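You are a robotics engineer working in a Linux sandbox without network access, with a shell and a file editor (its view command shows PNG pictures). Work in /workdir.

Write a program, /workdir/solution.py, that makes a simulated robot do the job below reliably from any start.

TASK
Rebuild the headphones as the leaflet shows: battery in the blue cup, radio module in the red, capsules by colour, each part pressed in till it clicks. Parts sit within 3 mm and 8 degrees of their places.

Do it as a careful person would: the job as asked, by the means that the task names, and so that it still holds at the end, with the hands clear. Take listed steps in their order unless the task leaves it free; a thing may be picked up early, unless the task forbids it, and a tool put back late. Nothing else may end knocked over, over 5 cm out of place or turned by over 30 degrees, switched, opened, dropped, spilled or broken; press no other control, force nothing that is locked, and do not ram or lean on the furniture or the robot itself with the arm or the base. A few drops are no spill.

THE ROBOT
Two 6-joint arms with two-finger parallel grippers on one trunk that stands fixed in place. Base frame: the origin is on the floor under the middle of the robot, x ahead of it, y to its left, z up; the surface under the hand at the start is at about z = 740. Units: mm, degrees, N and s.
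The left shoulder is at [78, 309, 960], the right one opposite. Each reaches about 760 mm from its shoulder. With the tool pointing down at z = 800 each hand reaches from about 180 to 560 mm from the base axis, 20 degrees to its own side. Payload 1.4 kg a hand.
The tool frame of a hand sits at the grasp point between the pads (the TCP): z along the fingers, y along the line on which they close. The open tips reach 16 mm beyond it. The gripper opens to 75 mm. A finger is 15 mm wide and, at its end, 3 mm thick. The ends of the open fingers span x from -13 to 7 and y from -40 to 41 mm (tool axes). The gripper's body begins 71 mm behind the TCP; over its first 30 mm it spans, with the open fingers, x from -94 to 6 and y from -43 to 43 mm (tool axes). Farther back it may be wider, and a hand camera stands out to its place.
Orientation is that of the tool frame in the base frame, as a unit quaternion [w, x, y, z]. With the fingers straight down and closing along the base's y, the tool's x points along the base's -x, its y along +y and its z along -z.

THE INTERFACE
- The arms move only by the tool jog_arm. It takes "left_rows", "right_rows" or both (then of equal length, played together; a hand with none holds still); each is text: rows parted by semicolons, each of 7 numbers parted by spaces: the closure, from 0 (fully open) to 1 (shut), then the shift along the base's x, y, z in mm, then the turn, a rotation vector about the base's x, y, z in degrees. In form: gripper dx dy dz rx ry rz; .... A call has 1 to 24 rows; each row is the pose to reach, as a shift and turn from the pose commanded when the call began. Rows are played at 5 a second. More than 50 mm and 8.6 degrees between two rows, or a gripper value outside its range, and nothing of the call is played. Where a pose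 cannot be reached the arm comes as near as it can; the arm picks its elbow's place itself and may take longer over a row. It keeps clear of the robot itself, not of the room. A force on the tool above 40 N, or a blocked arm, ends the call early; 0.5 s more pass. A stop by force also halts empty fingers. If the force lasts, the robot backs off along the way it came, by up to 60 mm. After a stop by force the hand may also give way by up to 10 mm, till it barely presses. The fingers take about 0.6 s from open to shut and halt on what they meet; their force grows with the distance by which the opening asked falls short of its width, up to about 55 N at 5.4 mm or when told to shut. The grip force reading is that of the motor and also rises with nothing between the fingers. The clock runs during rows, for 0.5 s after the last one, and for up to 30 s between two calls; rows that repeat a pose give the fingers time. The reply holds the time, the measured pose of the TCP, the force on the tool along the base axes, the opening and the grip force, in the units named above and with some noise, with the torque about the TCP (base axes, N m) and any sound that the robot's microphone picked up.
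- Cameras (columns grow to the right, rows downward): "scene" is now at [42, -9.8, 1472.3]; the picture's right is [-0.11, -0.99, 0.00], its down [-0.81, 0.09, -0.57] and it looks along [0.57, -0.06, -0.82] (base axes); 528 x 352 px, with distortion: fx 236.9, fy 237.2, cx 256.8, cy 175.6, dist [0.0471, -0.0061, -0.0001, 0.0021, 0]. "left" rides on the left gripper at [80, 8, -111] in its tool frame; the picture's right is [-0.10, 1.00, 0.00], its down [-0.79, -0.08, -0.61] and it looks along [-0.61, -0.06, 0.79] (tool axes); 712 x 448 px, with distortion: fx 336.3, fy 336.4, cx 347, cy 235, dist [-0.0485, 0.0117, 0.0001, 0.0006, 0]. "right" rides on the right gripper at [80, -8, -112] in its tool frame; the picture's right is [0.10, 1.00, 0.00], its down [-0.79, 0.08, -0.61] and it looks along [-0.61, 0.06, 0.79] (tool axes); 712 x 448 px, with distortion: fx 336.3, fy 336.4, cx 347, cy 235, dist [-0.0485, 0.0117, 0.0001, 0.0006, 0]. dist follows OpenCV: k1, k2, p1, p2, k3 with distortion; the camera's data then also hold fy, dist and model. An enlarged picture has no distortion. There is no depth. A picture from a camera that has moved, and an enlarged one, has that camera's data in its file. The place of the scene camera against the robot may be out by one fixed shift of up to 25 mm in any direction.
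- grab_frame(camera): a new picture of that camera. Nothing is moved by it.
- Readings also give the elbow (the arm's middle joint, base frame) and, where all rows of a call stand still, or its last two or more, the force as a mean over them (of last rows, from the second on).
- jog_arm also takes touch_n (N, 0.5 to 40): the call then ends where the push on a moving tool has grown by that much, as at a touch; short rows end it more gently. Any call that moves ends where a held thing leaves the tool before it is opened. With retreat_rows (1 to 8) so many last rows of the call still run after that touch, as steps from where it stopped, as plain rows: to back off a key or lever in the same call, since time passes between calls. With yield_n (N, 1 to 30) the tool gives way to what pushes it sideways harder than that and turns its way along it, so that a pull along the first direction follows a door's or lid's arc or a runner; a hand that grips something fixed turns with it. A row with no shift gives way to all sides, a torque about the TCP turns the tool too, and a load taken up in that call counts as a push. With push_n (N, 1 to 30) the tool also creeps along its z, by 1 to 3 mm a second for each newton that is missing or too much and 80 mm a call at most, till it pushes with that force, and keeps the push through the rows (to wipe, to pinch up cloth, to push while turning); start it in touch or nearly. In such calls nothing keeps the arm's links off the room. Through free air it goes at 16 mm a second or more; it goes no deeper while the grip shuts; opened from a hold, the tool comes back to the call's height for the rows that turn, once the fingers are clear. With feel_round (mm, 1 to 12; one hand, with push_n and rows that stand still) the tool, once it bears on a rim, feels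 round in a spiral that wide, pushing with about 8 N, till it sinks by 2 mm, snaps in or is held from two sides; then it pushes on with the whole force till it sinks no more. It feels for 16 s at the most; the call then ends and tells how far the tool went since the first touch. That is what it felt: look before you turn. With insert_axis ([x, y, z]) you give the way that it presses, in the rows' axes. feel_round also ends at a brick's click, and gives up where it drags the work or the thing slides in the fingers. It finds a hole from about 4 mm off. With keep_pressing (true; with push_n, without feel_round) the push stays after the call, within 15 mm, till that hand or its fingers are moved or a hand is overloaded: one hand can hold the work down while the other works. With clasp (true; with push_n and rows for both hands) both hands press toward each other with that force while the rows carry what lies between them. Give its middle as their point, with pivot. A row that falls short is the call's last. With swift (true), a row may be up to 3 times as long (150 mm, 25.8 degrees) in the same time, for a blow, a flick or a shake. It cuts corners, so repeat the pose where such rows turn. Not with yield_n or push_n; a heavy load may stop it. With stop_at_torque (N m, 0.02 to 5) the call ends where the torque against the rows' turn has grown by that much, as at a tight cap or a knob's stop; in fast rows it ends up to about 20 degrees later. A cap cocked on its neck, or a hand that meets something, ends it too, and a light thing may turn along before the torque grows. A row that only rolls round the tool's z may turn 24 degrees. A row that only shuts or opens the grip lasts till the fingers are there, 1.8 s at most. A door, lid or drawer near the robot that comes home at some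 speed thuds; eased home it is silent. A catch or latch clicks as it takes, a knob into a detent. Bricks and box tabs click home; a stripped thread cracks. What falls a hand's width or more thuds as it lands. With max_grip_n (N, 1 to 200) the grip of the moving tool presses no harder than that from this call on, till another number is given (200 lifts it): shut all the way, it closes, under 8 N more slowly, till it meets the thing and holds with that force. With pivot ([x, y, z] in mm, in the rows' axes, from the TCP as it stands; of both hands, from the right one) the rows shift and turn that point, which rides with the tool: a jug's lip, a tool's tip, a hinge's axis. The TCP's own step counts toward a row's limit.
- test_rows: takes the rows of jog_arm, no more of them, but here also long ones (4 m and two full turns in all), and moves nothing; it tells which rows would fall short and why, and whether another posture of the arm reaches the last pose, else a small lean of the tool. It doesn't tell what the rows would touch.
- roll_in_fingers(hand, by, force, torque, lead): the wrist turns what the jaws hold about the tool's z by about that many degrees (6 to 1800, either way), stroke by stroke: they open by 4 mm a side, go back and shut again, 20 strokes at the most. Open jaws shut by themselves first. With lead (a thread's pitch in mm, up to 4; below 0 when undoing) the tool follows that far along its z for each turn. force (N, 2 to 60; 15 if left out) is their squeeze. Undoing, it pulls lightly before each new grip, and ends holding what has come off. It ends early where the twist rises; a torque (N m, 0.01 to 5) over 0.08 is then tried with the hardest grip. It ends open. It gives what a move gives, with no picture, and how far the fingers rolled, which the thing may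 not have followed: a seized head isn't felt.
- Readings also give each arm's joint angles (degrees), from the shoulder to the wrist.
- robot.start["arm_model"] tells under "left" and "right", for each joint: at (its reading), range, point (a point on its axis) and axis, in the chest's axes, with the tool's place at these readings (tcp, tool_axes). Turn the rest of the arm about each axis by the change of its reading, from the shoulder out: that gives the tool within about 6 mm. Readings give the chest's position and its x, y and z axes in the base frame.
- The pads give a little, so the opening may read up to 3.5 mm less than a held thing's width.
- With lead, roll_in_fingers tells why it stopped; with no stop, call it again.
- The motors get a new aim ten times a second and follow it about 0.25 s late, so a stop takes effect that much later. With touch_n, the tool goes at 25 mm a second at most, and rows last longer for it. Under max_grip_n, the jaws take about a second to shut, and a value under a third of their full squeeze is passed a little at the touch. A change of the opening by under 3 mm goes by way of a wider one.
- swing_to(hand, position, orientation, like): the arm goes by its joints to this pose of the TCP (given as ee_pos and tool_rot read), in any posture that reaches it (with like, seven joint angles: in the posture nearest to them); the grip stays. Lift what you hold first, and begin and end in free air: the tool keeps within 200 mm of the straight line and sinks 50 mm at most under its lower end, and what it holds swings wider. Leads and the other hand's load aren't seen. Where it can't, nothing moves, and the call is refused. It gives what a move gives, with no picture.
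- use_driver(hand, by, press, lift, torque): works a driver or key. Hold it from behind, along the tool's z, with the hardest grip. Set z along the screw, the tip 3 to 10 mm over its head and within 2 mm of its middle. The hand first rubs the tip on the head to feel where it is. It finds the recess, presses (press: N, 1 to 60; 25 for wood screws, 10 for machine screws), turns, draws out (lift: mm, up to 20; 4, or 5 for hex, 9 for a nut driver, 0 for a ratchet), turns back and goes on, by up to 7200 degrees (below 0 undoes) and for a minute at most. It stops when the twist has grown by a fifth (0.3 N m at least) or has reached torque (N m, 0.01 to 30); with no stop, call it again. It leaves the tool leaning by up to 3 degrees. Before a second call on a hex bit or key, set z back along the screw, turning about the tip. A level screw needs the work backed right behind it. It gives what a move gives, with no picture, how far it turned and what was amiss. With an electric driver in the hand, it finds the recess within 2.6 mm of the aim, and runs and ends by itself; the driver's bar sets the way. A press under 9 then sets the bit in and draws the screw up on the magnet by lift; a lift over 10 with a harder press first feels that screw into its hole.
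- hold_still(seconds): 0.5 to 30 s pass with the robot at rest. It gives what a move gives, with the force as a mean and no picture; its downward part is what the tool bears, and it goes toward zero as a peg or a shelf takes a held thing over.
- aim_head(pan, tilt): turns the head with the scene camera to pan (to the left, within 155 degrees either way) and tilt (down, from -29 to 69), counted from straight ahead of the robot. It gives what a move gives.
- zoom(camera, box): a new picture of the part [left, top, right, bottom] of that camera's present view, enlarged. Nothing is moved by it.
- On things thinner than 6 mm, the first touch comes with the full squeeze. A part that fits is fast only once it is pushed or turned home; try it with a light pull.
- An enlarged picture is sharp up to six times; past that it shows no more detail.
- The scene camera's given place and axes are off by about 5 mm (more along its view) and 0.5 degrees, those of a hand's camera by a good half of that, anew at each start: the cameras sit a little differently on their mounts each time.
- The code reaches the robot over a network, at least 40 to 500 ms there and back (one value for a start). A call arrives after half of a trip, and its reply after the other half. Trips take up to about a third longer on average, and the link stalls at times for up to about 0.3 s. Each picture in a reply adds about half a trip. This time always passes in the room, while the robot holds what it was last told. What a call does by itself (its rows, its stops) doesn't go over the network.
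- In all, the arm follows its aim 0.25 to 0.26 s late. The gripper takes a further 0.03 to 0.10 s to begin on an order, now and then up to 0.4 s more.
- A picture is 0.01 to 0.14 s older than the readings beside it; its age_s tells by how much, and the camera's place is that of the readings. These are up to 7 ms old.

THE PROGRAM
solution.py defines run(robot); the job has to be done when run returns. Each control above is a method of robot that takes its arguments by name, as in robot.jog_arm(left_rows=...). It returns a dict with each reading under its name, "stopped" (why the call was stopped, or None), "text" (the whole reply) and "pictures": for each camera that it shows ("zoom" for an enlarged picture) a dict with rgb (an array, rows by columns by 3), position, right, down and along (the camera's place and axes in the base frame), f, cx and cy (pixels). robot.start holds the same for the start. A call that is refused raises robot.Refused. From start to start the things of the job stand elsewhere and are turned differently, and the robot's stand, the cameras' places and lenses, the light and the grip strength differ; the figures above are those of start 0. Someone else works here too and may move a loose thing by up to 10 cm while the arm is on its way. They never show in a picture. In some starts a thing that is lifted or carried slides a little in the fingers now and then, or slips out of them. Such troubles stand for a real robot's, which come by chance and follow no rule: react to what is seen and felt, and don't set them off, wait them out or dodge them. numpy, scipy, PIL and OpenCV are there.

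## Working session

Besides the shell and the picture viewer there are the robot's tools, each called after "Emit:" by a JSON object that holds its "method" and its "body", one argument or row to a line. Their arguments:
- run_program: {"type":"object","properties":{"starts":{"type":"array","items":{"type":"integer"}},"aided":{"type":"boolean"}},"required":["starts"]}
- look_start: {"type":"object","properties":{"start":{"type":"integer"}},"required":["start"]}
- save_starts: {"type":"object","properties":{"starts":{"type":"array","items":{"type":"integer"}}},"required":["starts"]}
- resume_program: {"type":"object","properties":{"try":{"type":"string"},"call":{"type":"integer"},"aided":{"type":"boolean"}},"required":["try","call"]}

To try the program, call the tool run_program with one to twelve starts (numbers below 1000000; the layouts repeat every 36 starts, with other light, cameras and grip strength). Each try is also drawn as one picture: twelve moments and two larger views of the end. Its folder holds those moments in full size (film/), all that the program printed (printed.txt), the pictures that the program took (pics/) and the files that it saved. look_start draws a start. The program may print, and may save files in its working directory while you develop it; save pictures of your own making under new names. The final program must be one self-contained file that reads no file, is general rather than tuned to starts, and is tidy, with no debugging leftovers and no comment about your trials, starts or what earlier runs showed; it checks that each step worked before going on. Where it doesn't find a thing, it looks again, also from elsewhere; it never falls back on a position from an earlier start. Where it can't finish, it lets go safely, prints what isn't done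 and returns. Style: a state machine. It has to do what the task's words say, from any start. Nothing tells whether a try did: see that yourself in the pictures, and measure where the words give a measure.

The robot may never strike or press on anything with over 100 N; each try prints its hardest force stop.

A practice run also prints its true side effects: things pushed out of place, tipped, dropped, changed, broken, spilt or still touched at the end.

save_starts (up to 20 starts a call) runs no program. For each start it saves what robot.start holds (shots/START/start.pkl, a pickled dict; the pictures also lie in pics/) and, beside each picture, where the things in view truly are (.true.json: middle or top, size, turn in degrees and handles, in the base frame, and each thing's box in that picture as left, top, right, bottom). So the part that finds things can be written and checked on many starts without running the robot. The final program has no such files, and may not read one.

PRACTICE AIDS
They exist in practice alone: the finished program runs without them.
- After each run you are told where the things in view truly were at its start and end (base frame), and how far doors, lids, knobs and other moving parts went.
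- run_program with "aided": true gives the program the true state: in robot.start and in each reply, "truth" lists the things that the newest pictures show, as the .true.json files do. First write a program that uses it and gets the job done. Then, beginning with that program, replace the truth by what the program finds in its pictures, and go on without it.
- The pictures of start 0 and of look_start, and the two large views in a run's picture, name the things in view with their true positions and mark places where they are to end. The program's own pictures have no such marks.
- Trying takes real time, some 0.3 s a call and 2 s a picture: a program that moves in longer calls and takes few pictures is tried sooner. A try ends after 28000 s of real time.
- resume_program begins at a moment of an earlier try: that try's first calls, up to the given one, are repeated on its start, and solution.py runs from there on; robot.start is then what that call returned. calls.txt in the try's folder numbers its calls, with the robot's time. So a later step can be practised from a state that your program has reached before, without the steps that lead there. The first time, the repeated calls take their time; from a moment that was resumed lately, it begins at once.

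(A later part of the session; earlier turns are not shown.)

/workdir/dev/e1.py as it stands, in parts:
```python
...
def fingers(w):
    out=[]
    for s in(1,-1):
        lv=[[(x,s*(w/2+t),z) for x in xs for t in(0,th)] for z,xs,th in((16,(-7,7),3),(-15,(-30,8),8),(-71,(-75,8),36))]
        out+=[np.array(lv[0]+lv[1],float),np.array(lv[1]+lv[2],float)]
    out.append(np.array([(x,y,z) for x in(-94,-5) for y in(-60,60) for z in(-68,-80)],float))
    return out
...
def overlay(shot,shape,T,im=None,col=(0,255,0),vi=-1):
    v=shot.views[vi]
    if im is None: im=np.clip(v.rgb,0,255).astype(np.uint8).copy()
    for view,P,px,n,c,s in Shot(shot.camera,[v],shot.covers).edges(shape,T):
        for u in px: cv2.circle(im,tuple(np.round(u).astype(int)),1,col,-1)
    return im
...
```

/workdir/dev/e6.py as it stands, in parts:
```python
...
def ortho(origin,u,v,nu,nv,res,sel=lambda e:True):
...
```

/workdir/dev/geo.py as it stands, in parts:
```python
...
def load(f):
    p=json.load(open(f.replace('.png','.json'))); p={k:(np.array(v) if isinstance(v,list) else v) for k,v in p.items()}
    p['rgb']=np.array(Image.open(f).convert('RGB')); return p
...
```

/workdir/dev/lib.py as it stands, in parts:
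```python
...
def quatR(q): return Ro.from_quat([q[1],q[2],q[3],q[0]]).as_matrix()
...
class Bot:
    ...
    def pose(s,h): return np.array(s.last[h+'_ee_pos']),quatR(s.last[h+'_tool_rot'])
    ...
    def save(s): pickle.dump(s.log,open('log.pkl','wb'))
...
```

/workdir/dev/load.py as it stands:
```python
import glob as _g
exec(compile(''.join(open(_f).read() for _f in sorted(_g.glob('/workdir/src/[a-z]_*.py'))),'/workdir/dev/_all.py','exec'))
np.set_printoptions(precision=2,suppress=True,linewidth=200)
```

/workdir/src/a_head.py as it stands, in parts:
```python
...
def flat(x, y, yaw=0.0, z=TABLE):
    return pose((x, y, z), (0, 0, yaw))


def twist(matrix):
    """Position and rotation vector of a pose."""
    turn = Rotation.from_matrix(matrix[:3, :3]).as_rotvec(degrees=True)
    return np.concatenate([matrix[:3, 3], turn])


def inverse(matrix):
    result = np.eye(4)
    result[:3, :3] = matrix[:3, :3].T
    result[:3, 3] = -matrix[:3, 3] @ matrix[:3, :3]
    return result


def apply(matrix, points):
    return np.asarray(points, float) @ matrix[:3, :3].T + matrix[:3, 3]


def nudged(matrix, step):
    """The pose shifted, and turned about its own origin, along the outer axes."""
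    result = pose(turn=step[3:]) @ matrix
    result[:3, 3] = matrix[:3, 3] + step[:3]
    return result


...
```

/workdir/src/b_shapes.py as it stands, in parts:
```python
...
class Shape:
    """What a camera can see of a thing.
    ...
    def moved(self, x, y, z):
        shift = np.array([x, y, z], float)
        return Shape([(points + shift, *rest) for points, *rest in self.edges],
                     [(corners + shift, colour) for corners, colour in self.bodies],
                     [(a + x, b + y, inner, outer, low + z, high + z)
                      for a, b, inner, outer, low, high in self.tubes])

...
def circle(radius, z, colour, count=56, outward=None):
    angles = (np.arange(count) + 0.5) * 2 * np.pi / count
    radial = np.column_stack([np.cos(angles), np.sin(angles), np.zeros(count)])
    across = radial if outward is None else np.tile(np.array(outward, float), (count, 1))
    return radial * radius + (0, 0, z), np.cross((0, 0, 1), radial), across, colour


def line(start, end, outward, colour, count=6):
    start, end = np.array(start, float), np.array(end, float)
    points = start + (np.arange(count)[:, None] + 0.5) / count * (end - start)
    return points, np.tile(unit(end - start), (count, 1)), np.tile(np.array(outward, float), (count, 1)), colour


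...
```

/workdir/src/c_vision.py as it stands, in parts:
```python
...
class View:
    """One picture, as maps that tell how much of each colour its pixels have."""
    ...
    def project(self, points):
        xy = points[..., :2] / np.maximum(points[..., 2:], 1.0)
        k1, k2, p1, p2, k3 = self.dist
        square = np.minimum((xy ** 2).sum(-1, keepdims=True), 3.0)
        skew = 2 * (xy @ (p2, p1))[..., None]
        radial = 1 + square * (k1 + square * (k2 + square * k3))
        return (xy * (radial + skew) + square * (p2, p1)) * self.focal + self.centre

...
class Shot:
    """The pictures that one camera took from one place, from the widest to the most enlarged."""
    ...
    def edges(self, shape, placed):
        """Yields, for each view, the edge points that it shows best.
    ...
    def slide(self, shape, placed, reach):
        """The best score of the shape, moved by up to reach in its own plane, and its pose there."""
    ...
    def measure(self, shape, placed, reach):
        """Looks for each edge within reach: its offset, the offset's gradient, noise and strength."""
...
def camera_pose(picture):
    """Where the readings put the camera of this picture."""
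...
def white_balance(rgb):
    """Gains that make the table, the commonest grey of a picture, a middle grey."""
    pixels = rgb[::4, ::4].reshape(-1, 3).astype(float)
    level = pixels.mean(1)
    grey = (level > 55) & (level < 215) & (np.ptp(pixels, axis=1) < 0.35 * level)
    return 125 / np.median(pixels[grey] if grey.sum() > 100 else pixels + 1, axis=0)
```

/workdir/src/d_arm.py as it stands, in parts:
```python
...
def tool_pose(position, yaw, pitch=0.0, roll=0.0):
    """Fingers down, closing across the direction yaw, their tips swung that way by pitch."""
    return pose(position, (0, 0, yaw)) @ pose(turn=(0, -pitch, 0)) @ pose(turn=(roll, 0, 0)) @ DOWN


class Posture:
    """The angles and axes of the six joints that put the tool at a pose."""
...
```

```bash
cd /workdir; ls shots/3 shots/3/pics; cat > dev/lay.py <<'E'
import sys; sys.path.insert(0,'/workdir/dev')
from load import *
import json,glob
def layout(s):
    seen={}
    for f in glob.glob(f'/workdir/shots/{s}/**/*.true.json',recursive=True):
        d=json.load(open(f)); d=d['things'] if isinstance(d,dict) and 'things' in d else d
        for t in d:
            c=t.get('centre') or t.get('middle') or t.get('top')
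            seen[(t['name'],round(c[0]),round(c[1]))]=t
    return list(seen.values())
def ok(h,T):
    for dz in(0,45):
        P=Posture(h,nudged(T,np.array([0,0,dz,0,0,0.])))
        if not(P.span<508 and P.angles[2]<160 and P.angles[3]<85 and abs(P.angles[5])<112): return False
    return True
def minp(h,xy,z,yaws,wall=0):
    for p in range(0,50,5):
        for y in yaws:
            for s in((1,-1) if wall else(0,)):
                T=tool_pose((*xy,z),y,p)@pose((0,s*wall,-12))
                if ok(h,T): return p
    return 99
if __name__=='__main__':
  for s in range(24):
    L=layout(s); F=[t for t in L if 'frame' in t['name']][0]; W=flat(*F['centre'][:2],F['yaw'])@pose((0,-56,0)); fy=F['yaw']
    row='%2d F(%d,%d,%d) '%(s,*W[:2,3],fy); allr=range(-180,180,20)
    for name,seat,z,wall in(('battery',(-63,0),10,0),('radio',(63,0),10,0),('ring',None,30,30),('blue speaker',(-63,0),42,0),('red speaker',(63,0),42,0),('ear pad',None,52,37),('cushion',(0,150),15,0)):
        for t in sorted([t for t in L if name in t['name']],key=lambda t:-t['centre'][1]):
            c=t['centre']; o=[]
            for h in SIDES:
                if name in('battery','radio'):
                    S=apply(W,(*seat,0))[:2]
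                    a,b=min([(minp(h,c[:2],746,[t['yaw']+k,t['yaw']+k+180]),minp(h,S,740+z,[fy+k,fy+k+180])) for k in(0,90)],key=max)
                elif name=='cushion':
                    S=apply(W,(*seat,0))[:2]; a,b=minp(h,c[:2],755,[t['yaw'],t['yaw']+180]),minp(h,S,755,[fy,fy+180])
                else:
                    sx=seat or ((-63,0) if (c[1]>W[1,3])==(apply(W,(-63,0,0))[1]>W[1,3]) else (63,0))
                    a,b=minp(h,c[:2],750,allr,wall),minp(h,apply(W,(*sx,0))[:2],740+z,allr,wall)
                o.append((a,b))
            a,b=min(o,key=lambda x:(max(x),sum(x))); row+='%s %2d/%2d%s '%(name.split()[0][:3],a,b,'*' if max(a,b)>30 else ' ')
    print(row)
E
python3 dev/lay.py
```

```text
shots/3:
pics
start.pkl

shots/3/pics:
000_left.json
000_left.png
000_left.true.json
000_right.json
000_right.png
000_right.true.json
000_scene.json
000_scene.png
000_scene.true.json
 0 F(436,-25,-84) bat  0/ 0  rad  0/ 0  rin  0/ 0  rin  0/ 0  blu  0/ 0  red  0/ 0  ear  0/ 0  ear  0/ 0  cus  0/99* 
 1 F(430,-63,-83) bat  0/ 0  rad  0/ 0  rin  0/ 0  rin  0/ 0  blu  0/ 0  red  0/ 0  ear 30/ 0  ear  0/ 0  cus  0/99* 
 2 F(412,-113,-90) bat  0/ 0  rad  0/ 0  rin  0/ 0  rin  0/ 0  blu  0/ 0  red  0/ 0  ear  0/ 0  ear  0/ 0  cus  0/25  
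 3 F(580,-45,6) bat  0/ 0  rad  0/40* rin  0/99* rin  0/ 0  blu  0/25  red  0/40* ear 35/99* ear 40/ 0* cus  0/45* 
 4 F(413,18,-83) bat  0/ 0  rad  0/ 0  rin  0/ 0  rin  0/ 0  blu  0/ 0  red  0/ 0  ear  0/ 0  ear  0/ 0  cus  0/30  
 5 F(422,21,-83) bat  0/ 0  rad  0/ 0  rin  0/ 0  rin  0/ 0  blu  0/ 0  red  0/ 0  ear  0/ 0  ear  0/ 0  cus  0/35* 
 6 F(577,-74,3) bat  0/ 0  rad  0/35* rin 35/35* rin  0/ 0  blu  0/30  red  0/35* ear  0/99* ear 25/ 0  cus  0/20  
 7 F(458,-55,-84) bat  0/ 0  rad  0/ 0  rin  0/ 0  rin  0/ 0  blu  0/ 0  red  0/ 0  ear  0/ 0  ear 20/ 0  cus  0/99* 
 8 F(527,-11,-89) bat  0/15  rad  0/ 0  rin  0/ 0  rin  0/ 0  blu  0/ 0  red  0/ 0  ear 35/ 0* ear 45/ 0* cus  0/99* 
 9 F(581,-66,8) bat  0/ 0  rad  0/40* rin 45/35* rin  0/ 0  blu  0/30  red  0/40* ear 20/99* ear 25/ 0  cus  0/20  
10 F(500,-99,-88) bat  0/10  rad  0/ 0  rin  0/ 0  rin  0/ 0  blu  0/ 0  red  0/ 0  ear 25/ 0  ear  0/ 0  cus  0/99* 
11 F(508,-94,-92) bat  0/15  rad  0/ 0  rin  0/20  rin  0/ 0  blu 20/ 0  red  0/ 0  ear 25/20  ear 20/ 0  cus  0/99* 
12 F(546,-47,92) bat  0/ 0  rad 25/25  rin  0/20  rin  0/ 0  blu  0/15  red  0/25  ear  0/20  ear  0/ 0  cus  0/ 0  
13 F(564,-2,-89) bat  0/20  rad  0/20  rin  0/ 0  rin  0/20  blu  0/20  red  0/20  ear 35/ 0* ear 30/ 0  cus  0/99* 
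14 F(416,-105,-81) bat  0/ 0  rad  0/ 0  rin  0/ 0  rin  0/ 0  blu  0/ 0  red  0/ 0  ear  0/ 0  ear  0/ 0  cus  0/99* 
15 F(447,-72,-87) bat  0/ 0  rad  0/ 0  rin  0/ 0  rin  0/ 0  blu  0/ 0  red  0/ 0  ear  0/ 0  ear  0/ 0  cus  0/99* 
16 F(575,138,164) bat  0/30  rad  0/ 0  rin  0/ 0  rin 30/30  blu  0/30  red  0/ 0  ear 20/ 0  ear 25/99* cus  0/25  
17 F(482,-15,1) bat  0/ 0  rad  0/25  rin  0/25  rin  0/ 0  blu  0/ 0  red  0/25  ear  0/25  ear  0/ 0  cus  0/ 0  
18 F(593,-48,-83) bat  0/35* rad  0/25  rin  0/30  rin  0/25  blu  0/30  red  0/25  ear 35/30* ear 40/25* cus  0/99* 
19 F(528,-95,-71) bat  0/ 0  rad  0/ 0  rin  0/20  rin  0/ 0  blu 20/ 0  red  0/ 0  ear 30/20  ear 99/ 0* cus  0/99* 
20 F(506,-11,-86) bat  0/ 5  rad  0/ 0  rin  0/ 0  rin  0/ 0  blu  0/ 0  red  0/ 0  ear 30/ 0  ear  0/ 0  cus  0/99* 
21 F(521,-80,-88) bat 25/25  rad  0/ 0  rin  0/ 0  rin  0/ 0  blu  0/20  red  0/ 0  ear  0/ 0  ear  0/ 0  cus  0/99* 
22 F(448,5,-98) bat  0/ 0  rad  0/ 0  rin  0/ 0  rin  0/ 0  blu  0/ 0  red  0/ 0  ear  0/ 0  ear  0/ 0  cus  0/99* 
23 F(395,0,-90) bat  0/ 0  rad  0/ 0  rin  0/ 0  rin  0/ 0  blu  0/ 0  red  0/ 0  ear  0/ 0  ear  0/ 0  cus  0/35* 
```

```bash
cd /workdir; cat > dev/f1.py <<'E'
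import sys; sys.path.insert(0,'/workdir/dev')
from load import *
import pickle,lib
from PIL import Image
def toolpose(r,h):
    T=np.eye(4); T[:3,:3]=lib.quatR(r[h+'_tool_rot']); T[:3,3]=r[h+'_ee_pos']; return T
def starts():
    for s in range(24):
        st=pickle.load(open(f'/workdir/shots/{s}/start.pkl','rb'))
        for h in SIDES:
            p=st['pictures'][h]; yield s,h,p,inverse(toolpose(st,h))@camera_pose(p),st
if __name__=='__main__':
    ims=[]
    for s,h,p,M,st in starts():
        if s<6: print(s,h,twist(M),p['f'],p['rgb'].shape,st[h+'_opening'])
        if s in(1,2):
            V=View(p,white_balance(p['rgb'])); im=cv2.resize(np.clip(V.rgb*1.5,0,255).astype(np.uint8)[170:400,130:600],None,fx=2,fy=2,interpolation=cv2.INTER_CUBIC)
            for sg in(1,-1):
                for X in [(7,37.5,z) for z in range(16,-60,-8)]+[(-7,37.5,16),(-7,40.5,16),(7,40.5,16)]:
                    u=V.project(apply(inverse(M),np.array(X)*(1,sg,1))); cv2.circle(im,tuple(np.round((u-(130,170))*2+.5).astype(int)),2,(0,255,0),-1)
            ims.append(im)
    Image.fromarray(np.vstack([np.hstack(ims[:2]),np.hstack(ims[2:])])).save('/workdir/a.png')
E
python3 dev/f1.py
```

```text
0 left [  78.42    8.26 -111.54  -28.48  -31.25   91.71] 336.3 (448, 712, 3) 74.9
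0 right [  79.4    -7.53 -112.45  -30.54  -27.6    81.04] 336.3 (448, 712, 3) 75.0
1 left [  80.29   10.03 -111.58  -28.5   -31.51   91.82] 336.3 (448, 712, 3) 75.0
1 right [  80.39   -6.59 -112.54  -30.55  -27.87   81.11] 336.3 (448, 712, 3) 75.0
2 left [  81.15    6.87 -111.69  -28.6   -31.35   91.66] 336.3 (448, 712, 3) 75.0
2 right [  81.22   -8.55 -111.57  -30.62  -27.71   80.97] 336.3 (448, 712, 3) 75.1
3 left [  78.62    9.42 -111.82  -28.49  -31.42   91.79] 336.3 (448, 712, 3) 75.1
3 right [  79.84   -7.06 -112.48  -30.67  -27.73   81.02] 336.3 (448, 712, 3) 74.8
4 left [  79.06    9.21 -111.9   -28.41  -31.42   91.78] 336.3 (448, 712, 3) 74.9
4 right [  79.81   -7.21 -112.47  -30.51  -27.77   81.13] 336.3 (448, 712, 3) 75.0
5 left [  79.41    5.99 -111.5   -28.43  -31.44   91.63] 336.3 (448, 712, 3) 74.9
5 right [  79.9    -8.4  -112.27  -30.53  -27.75   81.05] 336.3 (448, 712, 3) 75.0
```

View /workdir/a.png

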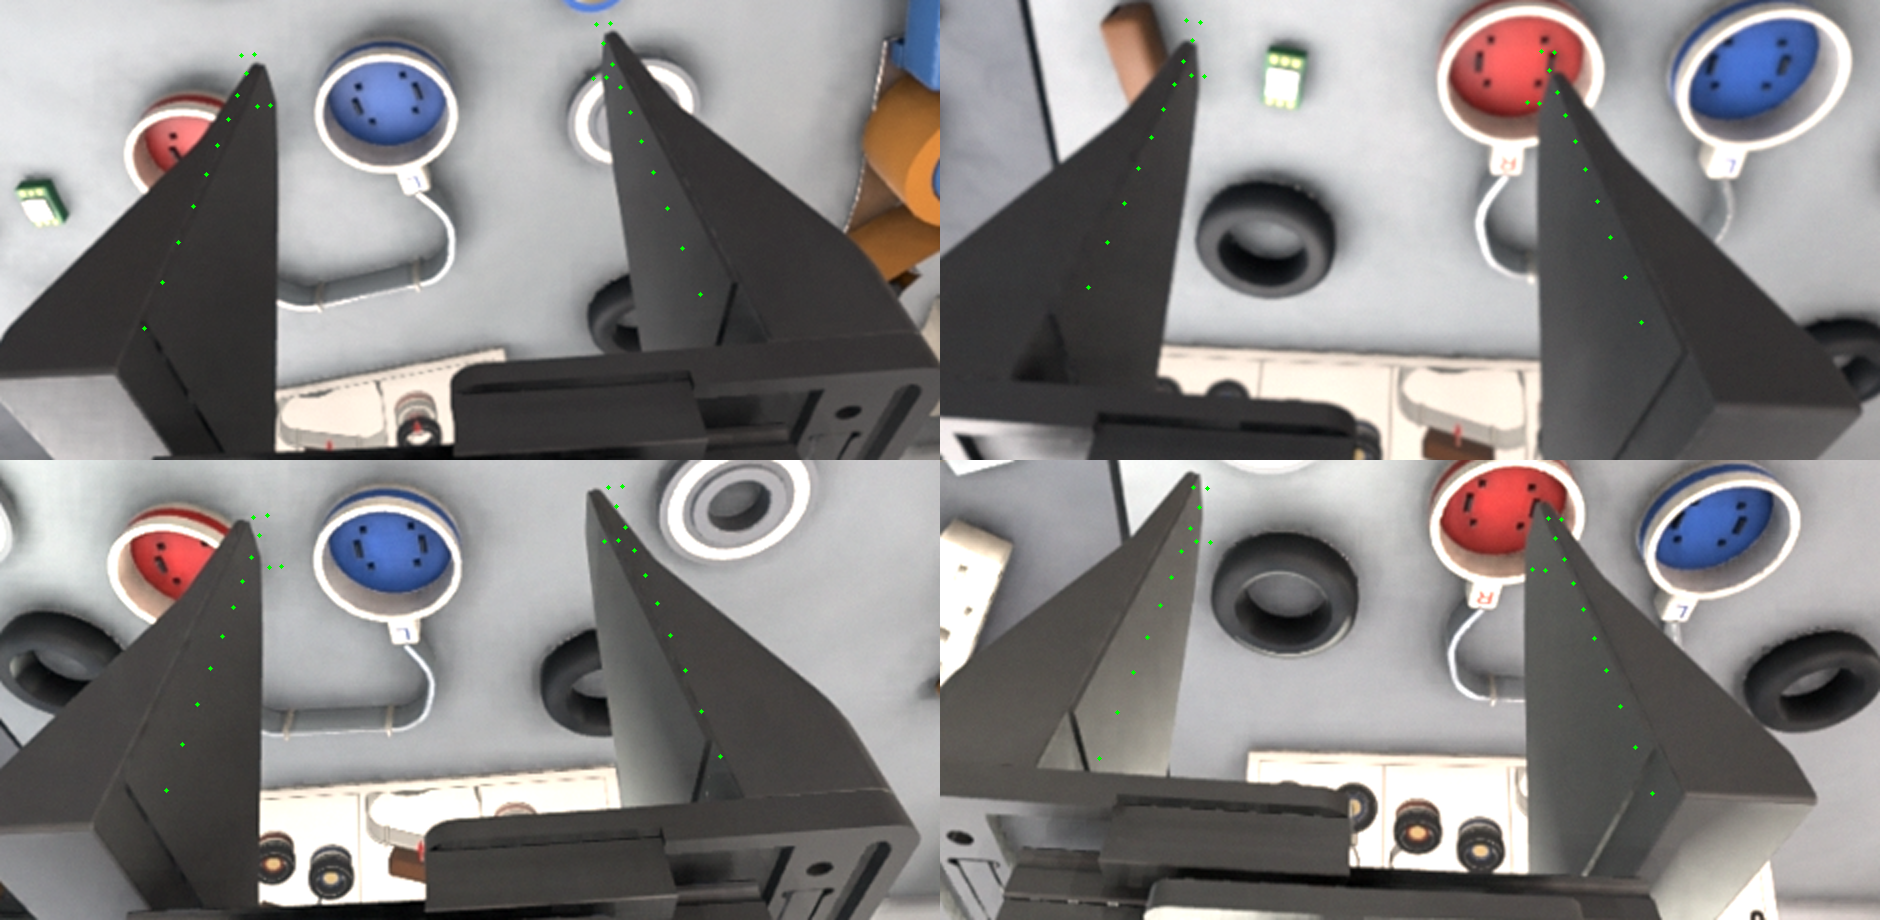

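```bash
cd /workdir; cat > dev/f2.py <<'E'
import sys; sys.path.insert(0,'/workdir/dev')
from f1 import *
from scipy.optimize import least_squares
def fshape(p):
    e=[]
    for s in(1,-1):
        m=np.array([1,s,1])
        e+=[line(m*(6,p[0],13),m*(6,p[1],-4),(0,s,0),'dark',16),line(m*(6,p[2],-12),m*(6,p[3],-34),(0,s,0),'dark',16),
            line(m*(p[4],37.5,8),m*(p[5],37.5,-28),(-1,0,1),'dark',24),line(m*(p[6],38.2,15.5),m*(p[6],39.4,15.5),(1,0,1),'dark',4)]
    return Shape(e)
D=[(s,h,Shot(None,[View(p,white_balance(p['rgb']))]),inverse(M)) for s,h,p,M,st in starts()]
p=np.array([40.5,43,45,55,-12,-40,4.]); sp=np.diag(np.array([2,2,2,.3,.3,.3])**2)
for it in range(8):
    S=fshape(p); fits=[]
    for s,h,sh,T in D:
        f=max([sh.fit(S,sh.slide(S,T@pose((0,0,dz)),4.5)[1],T,sp) for dz in(-2,2)],key=lambda f:f.count); fits.append(f)
    off=np.array([twist(inverse(d[3])@f.pose) for d,f in zip(D,fits)]); mean=off.mean(0)
    # shift of every line, with the mean offset taken out
    rows=[]
    for (s,h,sh,T),f in zip(D,fits):
        P=f.pose@inverse(pose(mean[:3],mean[3:])); o,g,n,st=sh.measure(S,P,2.0)
        base=list(sh.edges(S,P))[0]; cols=[]
        for k in range(len(p)):
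            q=p.copy(); q[k]+=.05; b=list(sh.edges(fshape(q),P))[0]; cols.append(((b[2]-base[2])*base[3]).sum(1)/base[5]/.05)
        rows.append((o,np.array(cols).T,st))
    o,A,st=(np.concatenate(c) for c in zip(*rows)); k=st>.5
    r=least_squares(lambda x:A[k]@x-o[k],np.zeros(len(p)),loss='cauchy',f_scale=.3); p+=r.x
    print(p,'share',np.round(np.percentile([f.share for f in fits],[0,10,50]),2),'mean',mean,'sd',off.std(0))
for h in SIDES:
    t=np.array([twist(inverse(f.pose)) for d,f in zip(D,fits) if d[1]==h]); g=np.array([twist(inverse(d[3])) for d,f in zip(D,fits) if d[1]==h])
    print(h,t.mean(0),t.std(0),g.std(0),[round(np.corrcoef(t[:,i],g[:,i])[0,1],2) for i in range(3)])
print(np.sqrt(np.diag(np.linalg.inv(fits[3].information+np.linalg.inv(sp)))))
from e1 import overlay
ims=[cv2.resize(overlay(D[i][2],S,fits[i].pose)[170:400,130:600],None,fx=2,fy=2) for i in(2,3,4,int(np.argmin([f.share for f in fits])))]
Image.fromarray(np.vstack([np.hstack(ims[:2]),np.hstack(ims[2:])])).save('/workdir/a.png')
E
python3 dev/f2.py
```

```text
[ 40.29  43.37  44.52  53.67 -10.63 -34.89   4.56] share [0.48 0.72 0.79] mean [ 0.61 -0.35 -3.29  0.05  0.27 -0.03] sd [2.82 1.81 2.31 0.14 0.1  0.09]
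[ 40.32  43.37  44.54  53.69 -10.67 -34.85   4.59] share [0.68 0.82 0.93] mean [-0.11 -0.38  0.33  0.08  0.02 -0.06] sd [2.9  1.85 2.72 0.14 0.13 0.1 ]
[ 40.32  43.37  44.54  53.69 -10.66 -34.85   4.59] share [0.68 0.82 0.93] mean [-0.12 -0.37  0.31  0.08  0.01 -0.06] sd [2.9  1.85 2.72 0.14 0.13 0.1 ]
[ 40.32  43.36  44.54  53.69 -10.66 -34.84   4.59] share [0.68 0.82 0.93] mean [-0.12 -0.37  0.31  0.08  0.01 -0.06] sd [2.9  1.85 2.72 0.14 0.13 0.1 ]
[ 40.32  43.36  44.54  53.69 -10.64 -34.85   4.59] share [0.68 0.82 0.93] mean [-0.12 -0.37  0.3   0.08  0.01 -0.06] sd [2.9  1.85 2.72 0.14 0.13 0.1 ]
[ 40.32  43.37  44.54  53.69 -10.66 -34.84   4.59] share [0.68 0.82 0.93] mean [-0.12 -0.37  0.31  0.08  0.01 -0.06] sd [2.9  1.85 2.72 0.14 0.13 0.1 ]
[ 40.32  43.36  44.54  53.69 -10.64 -34.85   4.59] share [0.68 0.82 0.93] mean [-0.12 -0.37  0.31  0.08  0.01 -0.06] sd [2.9  1.85 2.72 0.14 0.13 0.1 ]
[ 40.32  43.37  44.54  53.69 -10.66 -34.84   4.59] share [0.68 0.82 0.93] mean [-0.12 -0.37  0.31  0.08  0.01 -0.06] sd [2.9  1.85 2.72 0.14 0.13 0.1 ]
left [  80.37    8.13 -113.    -28.49  -31.41   91.8 ] [2.58 1.38 2.05 0.13 0.12 0.1 ] [1.17 1.47 0.16 0.08 0.07 0.08] [np.float64(-0.2), np.float64(0.03), np.float64(-0.57)]
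right [  79.54   -7.62 -111.69  -30.66  -27.62   81.2 ] [2.44 1.81 2.88 0.12 0.12 0.13] [0.53 0.6  0.24 0.06 0.06 0.06] [np.float64(0.03), np.float64(0.17), np.float64(-0.15)]
[0.1  0.11 0.23 0.15 0.16 0.22]
```

View /workdir/a.png

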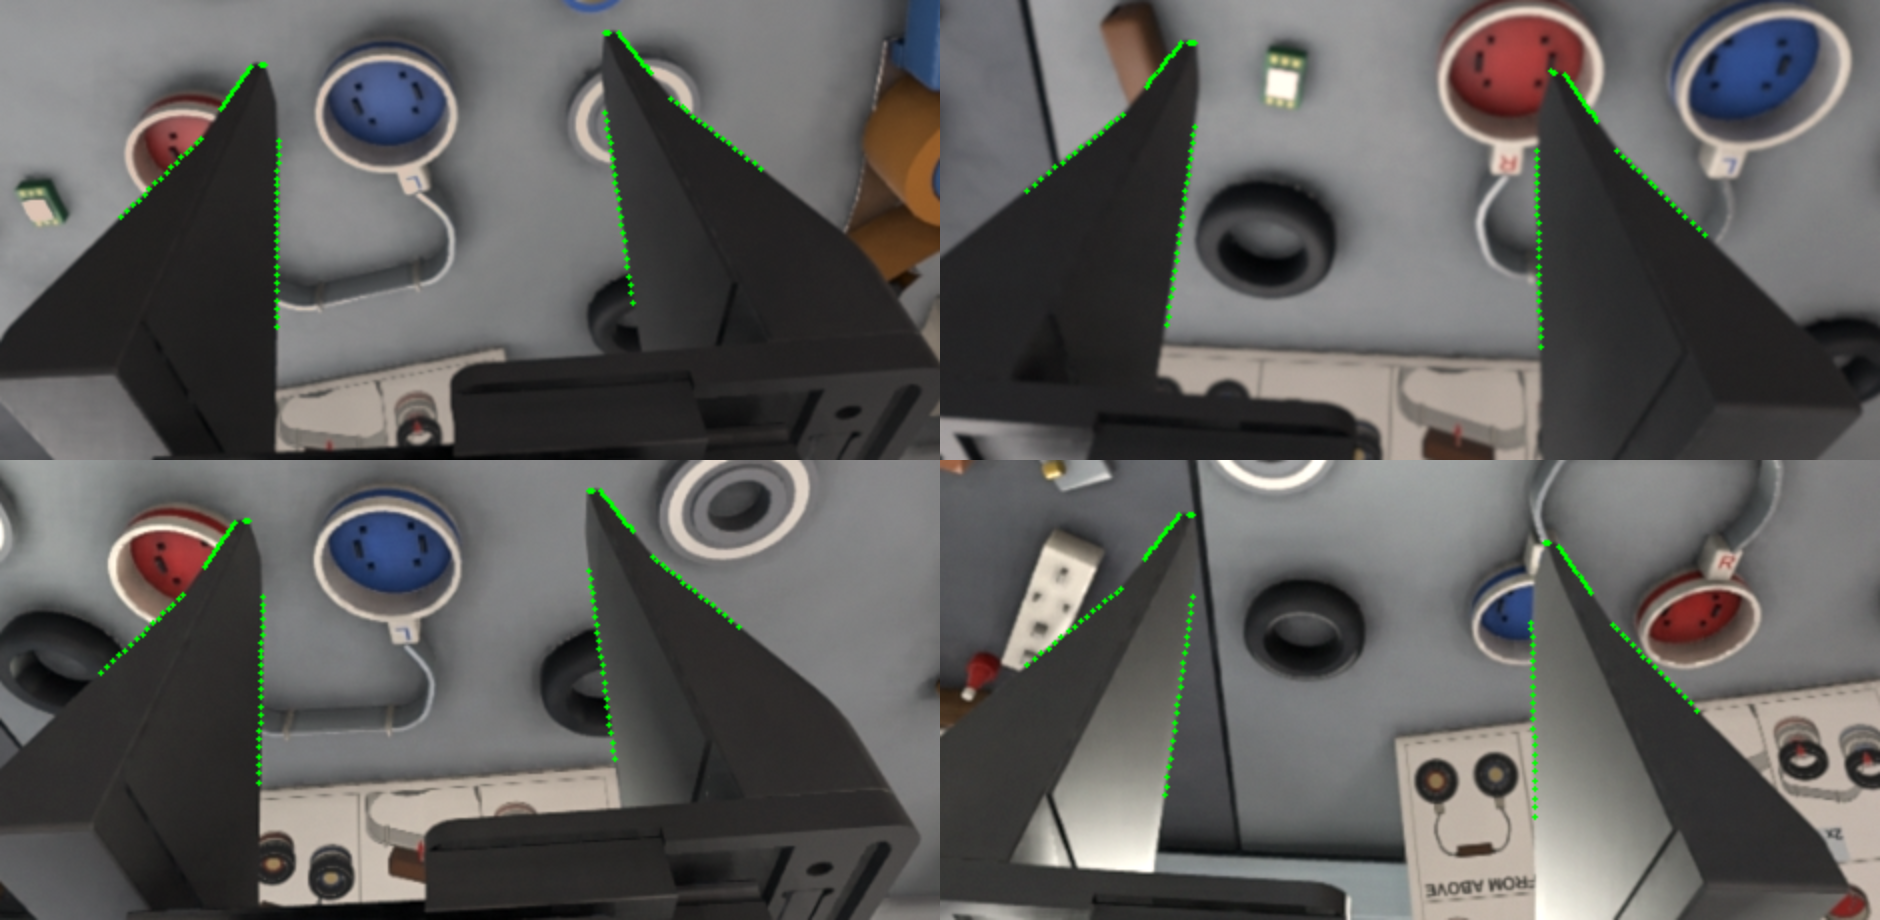

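```bash
cd /workdir; ls runs/011_start0 runs/011_start0/film; python3 -c "
from PIL import Image; import glob
for f in sorted(glob.glob('runs/011_start0/film/*'))[:2]+['runs/011_start0/film.png']: print(f,Image.open(f).size)"; tail -3 runs/011_start0/calls.txt | cut -c1-300
```

```text
runs/011_start0:
calls.txt
film
film.png
out.pkl
pics
printed.txt
solution.py

runs/011_start0/film:
00_0s.png
01_26s.png
02_45s.png
03_68s.png
04_87s.png
05_119s.png
06_145s.png
07_188s.png
08_223s.png
09_281s.png
10_338s.png
11_411s.png
runs/011_start0/film/00_0s.png (640, 400)
runs/011_start0/film/01_26s.png (640, 400)
runs/011_start0/film.png (1280, 1000)
142 406.1 s jog_arm
143 408.4 s jog_arm
144 410.6 s jog_arm
```

View /workdir/runs/011_start0/film.png

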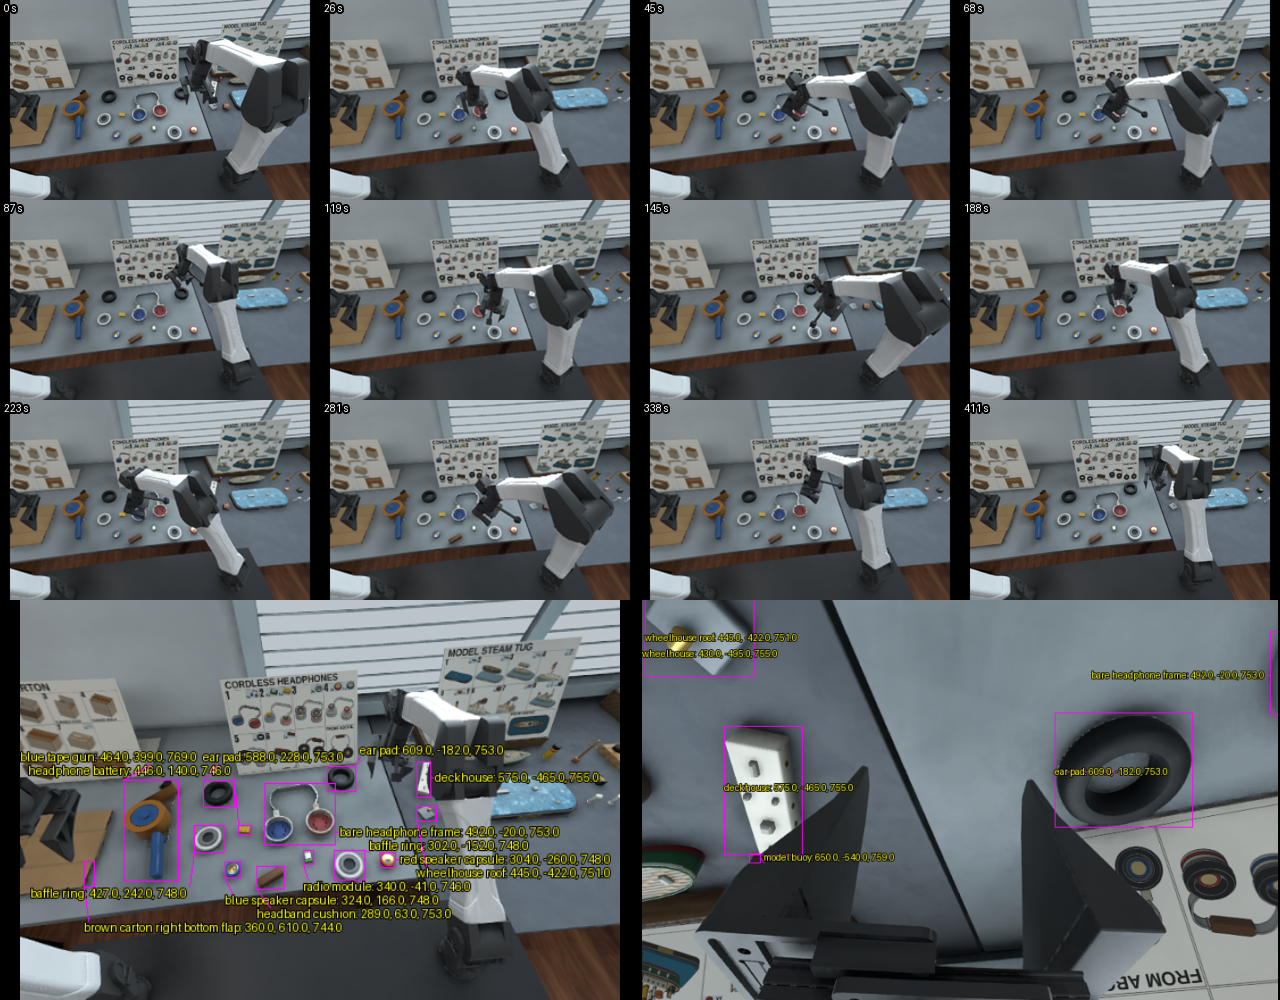

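```bash
cd /workdir; cat > dev/e8.py <<'E'
import sys; sys.path.insert(0,'/workdir/dev')
from e1 import *
data=pickle.load(open('/workdir/dev/framepics.pkl','rb'))
D=[(Shot(None,[View(d['pic'],white_balance(d['pic']['rgb']))],[apply(inverse(d['mount']),c) for c in fingers(75)]),d['T']) for d in data]
tube=[(x,0,37.9,42,0,26) for x in(-63,63)]
def stat(make,vals):
    for v in vals:
        S=make(v); o=[];s=[]
        for sh,T in D:
            m=sh.measure(S,T,1.5)
            if m: o.append(m[0]); s.append(m[3])
        o=np.concatenate(o); s=np.concatenate(s); k=s>.3
        print(v,'n',len(o),'found %.2f'%k.mean(),'median %.2f'%np.median(o[k]),'mad %.2f'%(1.48*np.median(abs(o[k]-np.median(o[k])))),'strength %.2f'%np.median(s[k]))
for nm,ow,zs in(('top',1,(14,16,18)),('bottom',-1,(4,6,8,10))):
    print(nm); stat(lambda z:Shape([circle(42.1,z,'blue',outward=(0,0,ow))],tubes=[(0,0,37.9,42,0,26)]).moved(-63,0,0)+Shape([circle(42.1,z,'red',outward=(0,0,ow))],tubes=[(0,0,37.9,42,0,26)]).moved(63,0,0),zs)
print('band near'); stat(lambda y:Shape([line((-33,y,22),(33,y,22),(0,-1,0),'light',16)]),(148.5,149))
print('band far'); stat(lambda y:Shape([line((-33,y,22),(33,y,22),(0,1,0),'light',16)]),(151,151.5))
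from e6 import ortho
im=ortho((-90,160,22),(1,0,0),(0,-1,0),240,400,.25).astype(float).mean(2)
im=cv2.GaussianBlur(im,(0,0),3)
for a in range(-35,91,9):
    r=np.arange(25,60,.25); c=(-35,105); x=c[0]-r*np.cos(np.radians(a)); y=c[1]+r*np.sin(np.radians(a))
    v=cv2.remap(im.astype(np.float32),((x+90)*4).astype(np.float32)[None],((160-y)*4).astype(np.float32)[None],cv2.INTER_LINEAR)[0]; i=v.argmax(); print('(%.1f,%.1f)'%(x[i],y[i]),end=' ')
E
python3 dev/e8.py 2>&1 | grep -v Warn
```

```text
top
14 n 3660 found 0.41 median 0.98 mad 0.26 strength 1.36
16 n 3657 found 0.87 median 0.50 mad 0.21 strength 2.10
18 n 3653 found 0.85 median -0.39 mad 0.43 strength 2.10
bottom
4 n 3652 found 0.23 median -0.44 mad 0.79 strength 1.09
6 n 3659 found 0.38 median -0.54 mad 0.78 strength 1.35
8 n 3660 found 0.90 median -0.68 mad 0.47 strength 2.08
10 n 3656 found 0.93 median 0.20 mad 0.29 strength 2.09
band near
148.5 n 1004 found 0.95 median 0.10 mad 0.50 strength 2.10
149 n 1000 found 0.94 median 0.42 mad 0.48 strength 2.12
band far
151 n 985 found 0.66 median 0.74 mad 0.54 strength 1.22
151.5 n 983 found 0.70 median 0.43 mad 0.72 strength 1.16
(-69.8,80.6) (-72.3,86.8) (-74.4,92.9) (-75.1,99.4) (-75.2,105.7) (-74.4,111.9) (-72.8,118.0) (-71.0,124.1) (-68.9,130.6) (-65.7,136.8) (-61.0,142.1) (-55.4,146.8) (-48.8,150.2) (-41.4,150.8) 
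```

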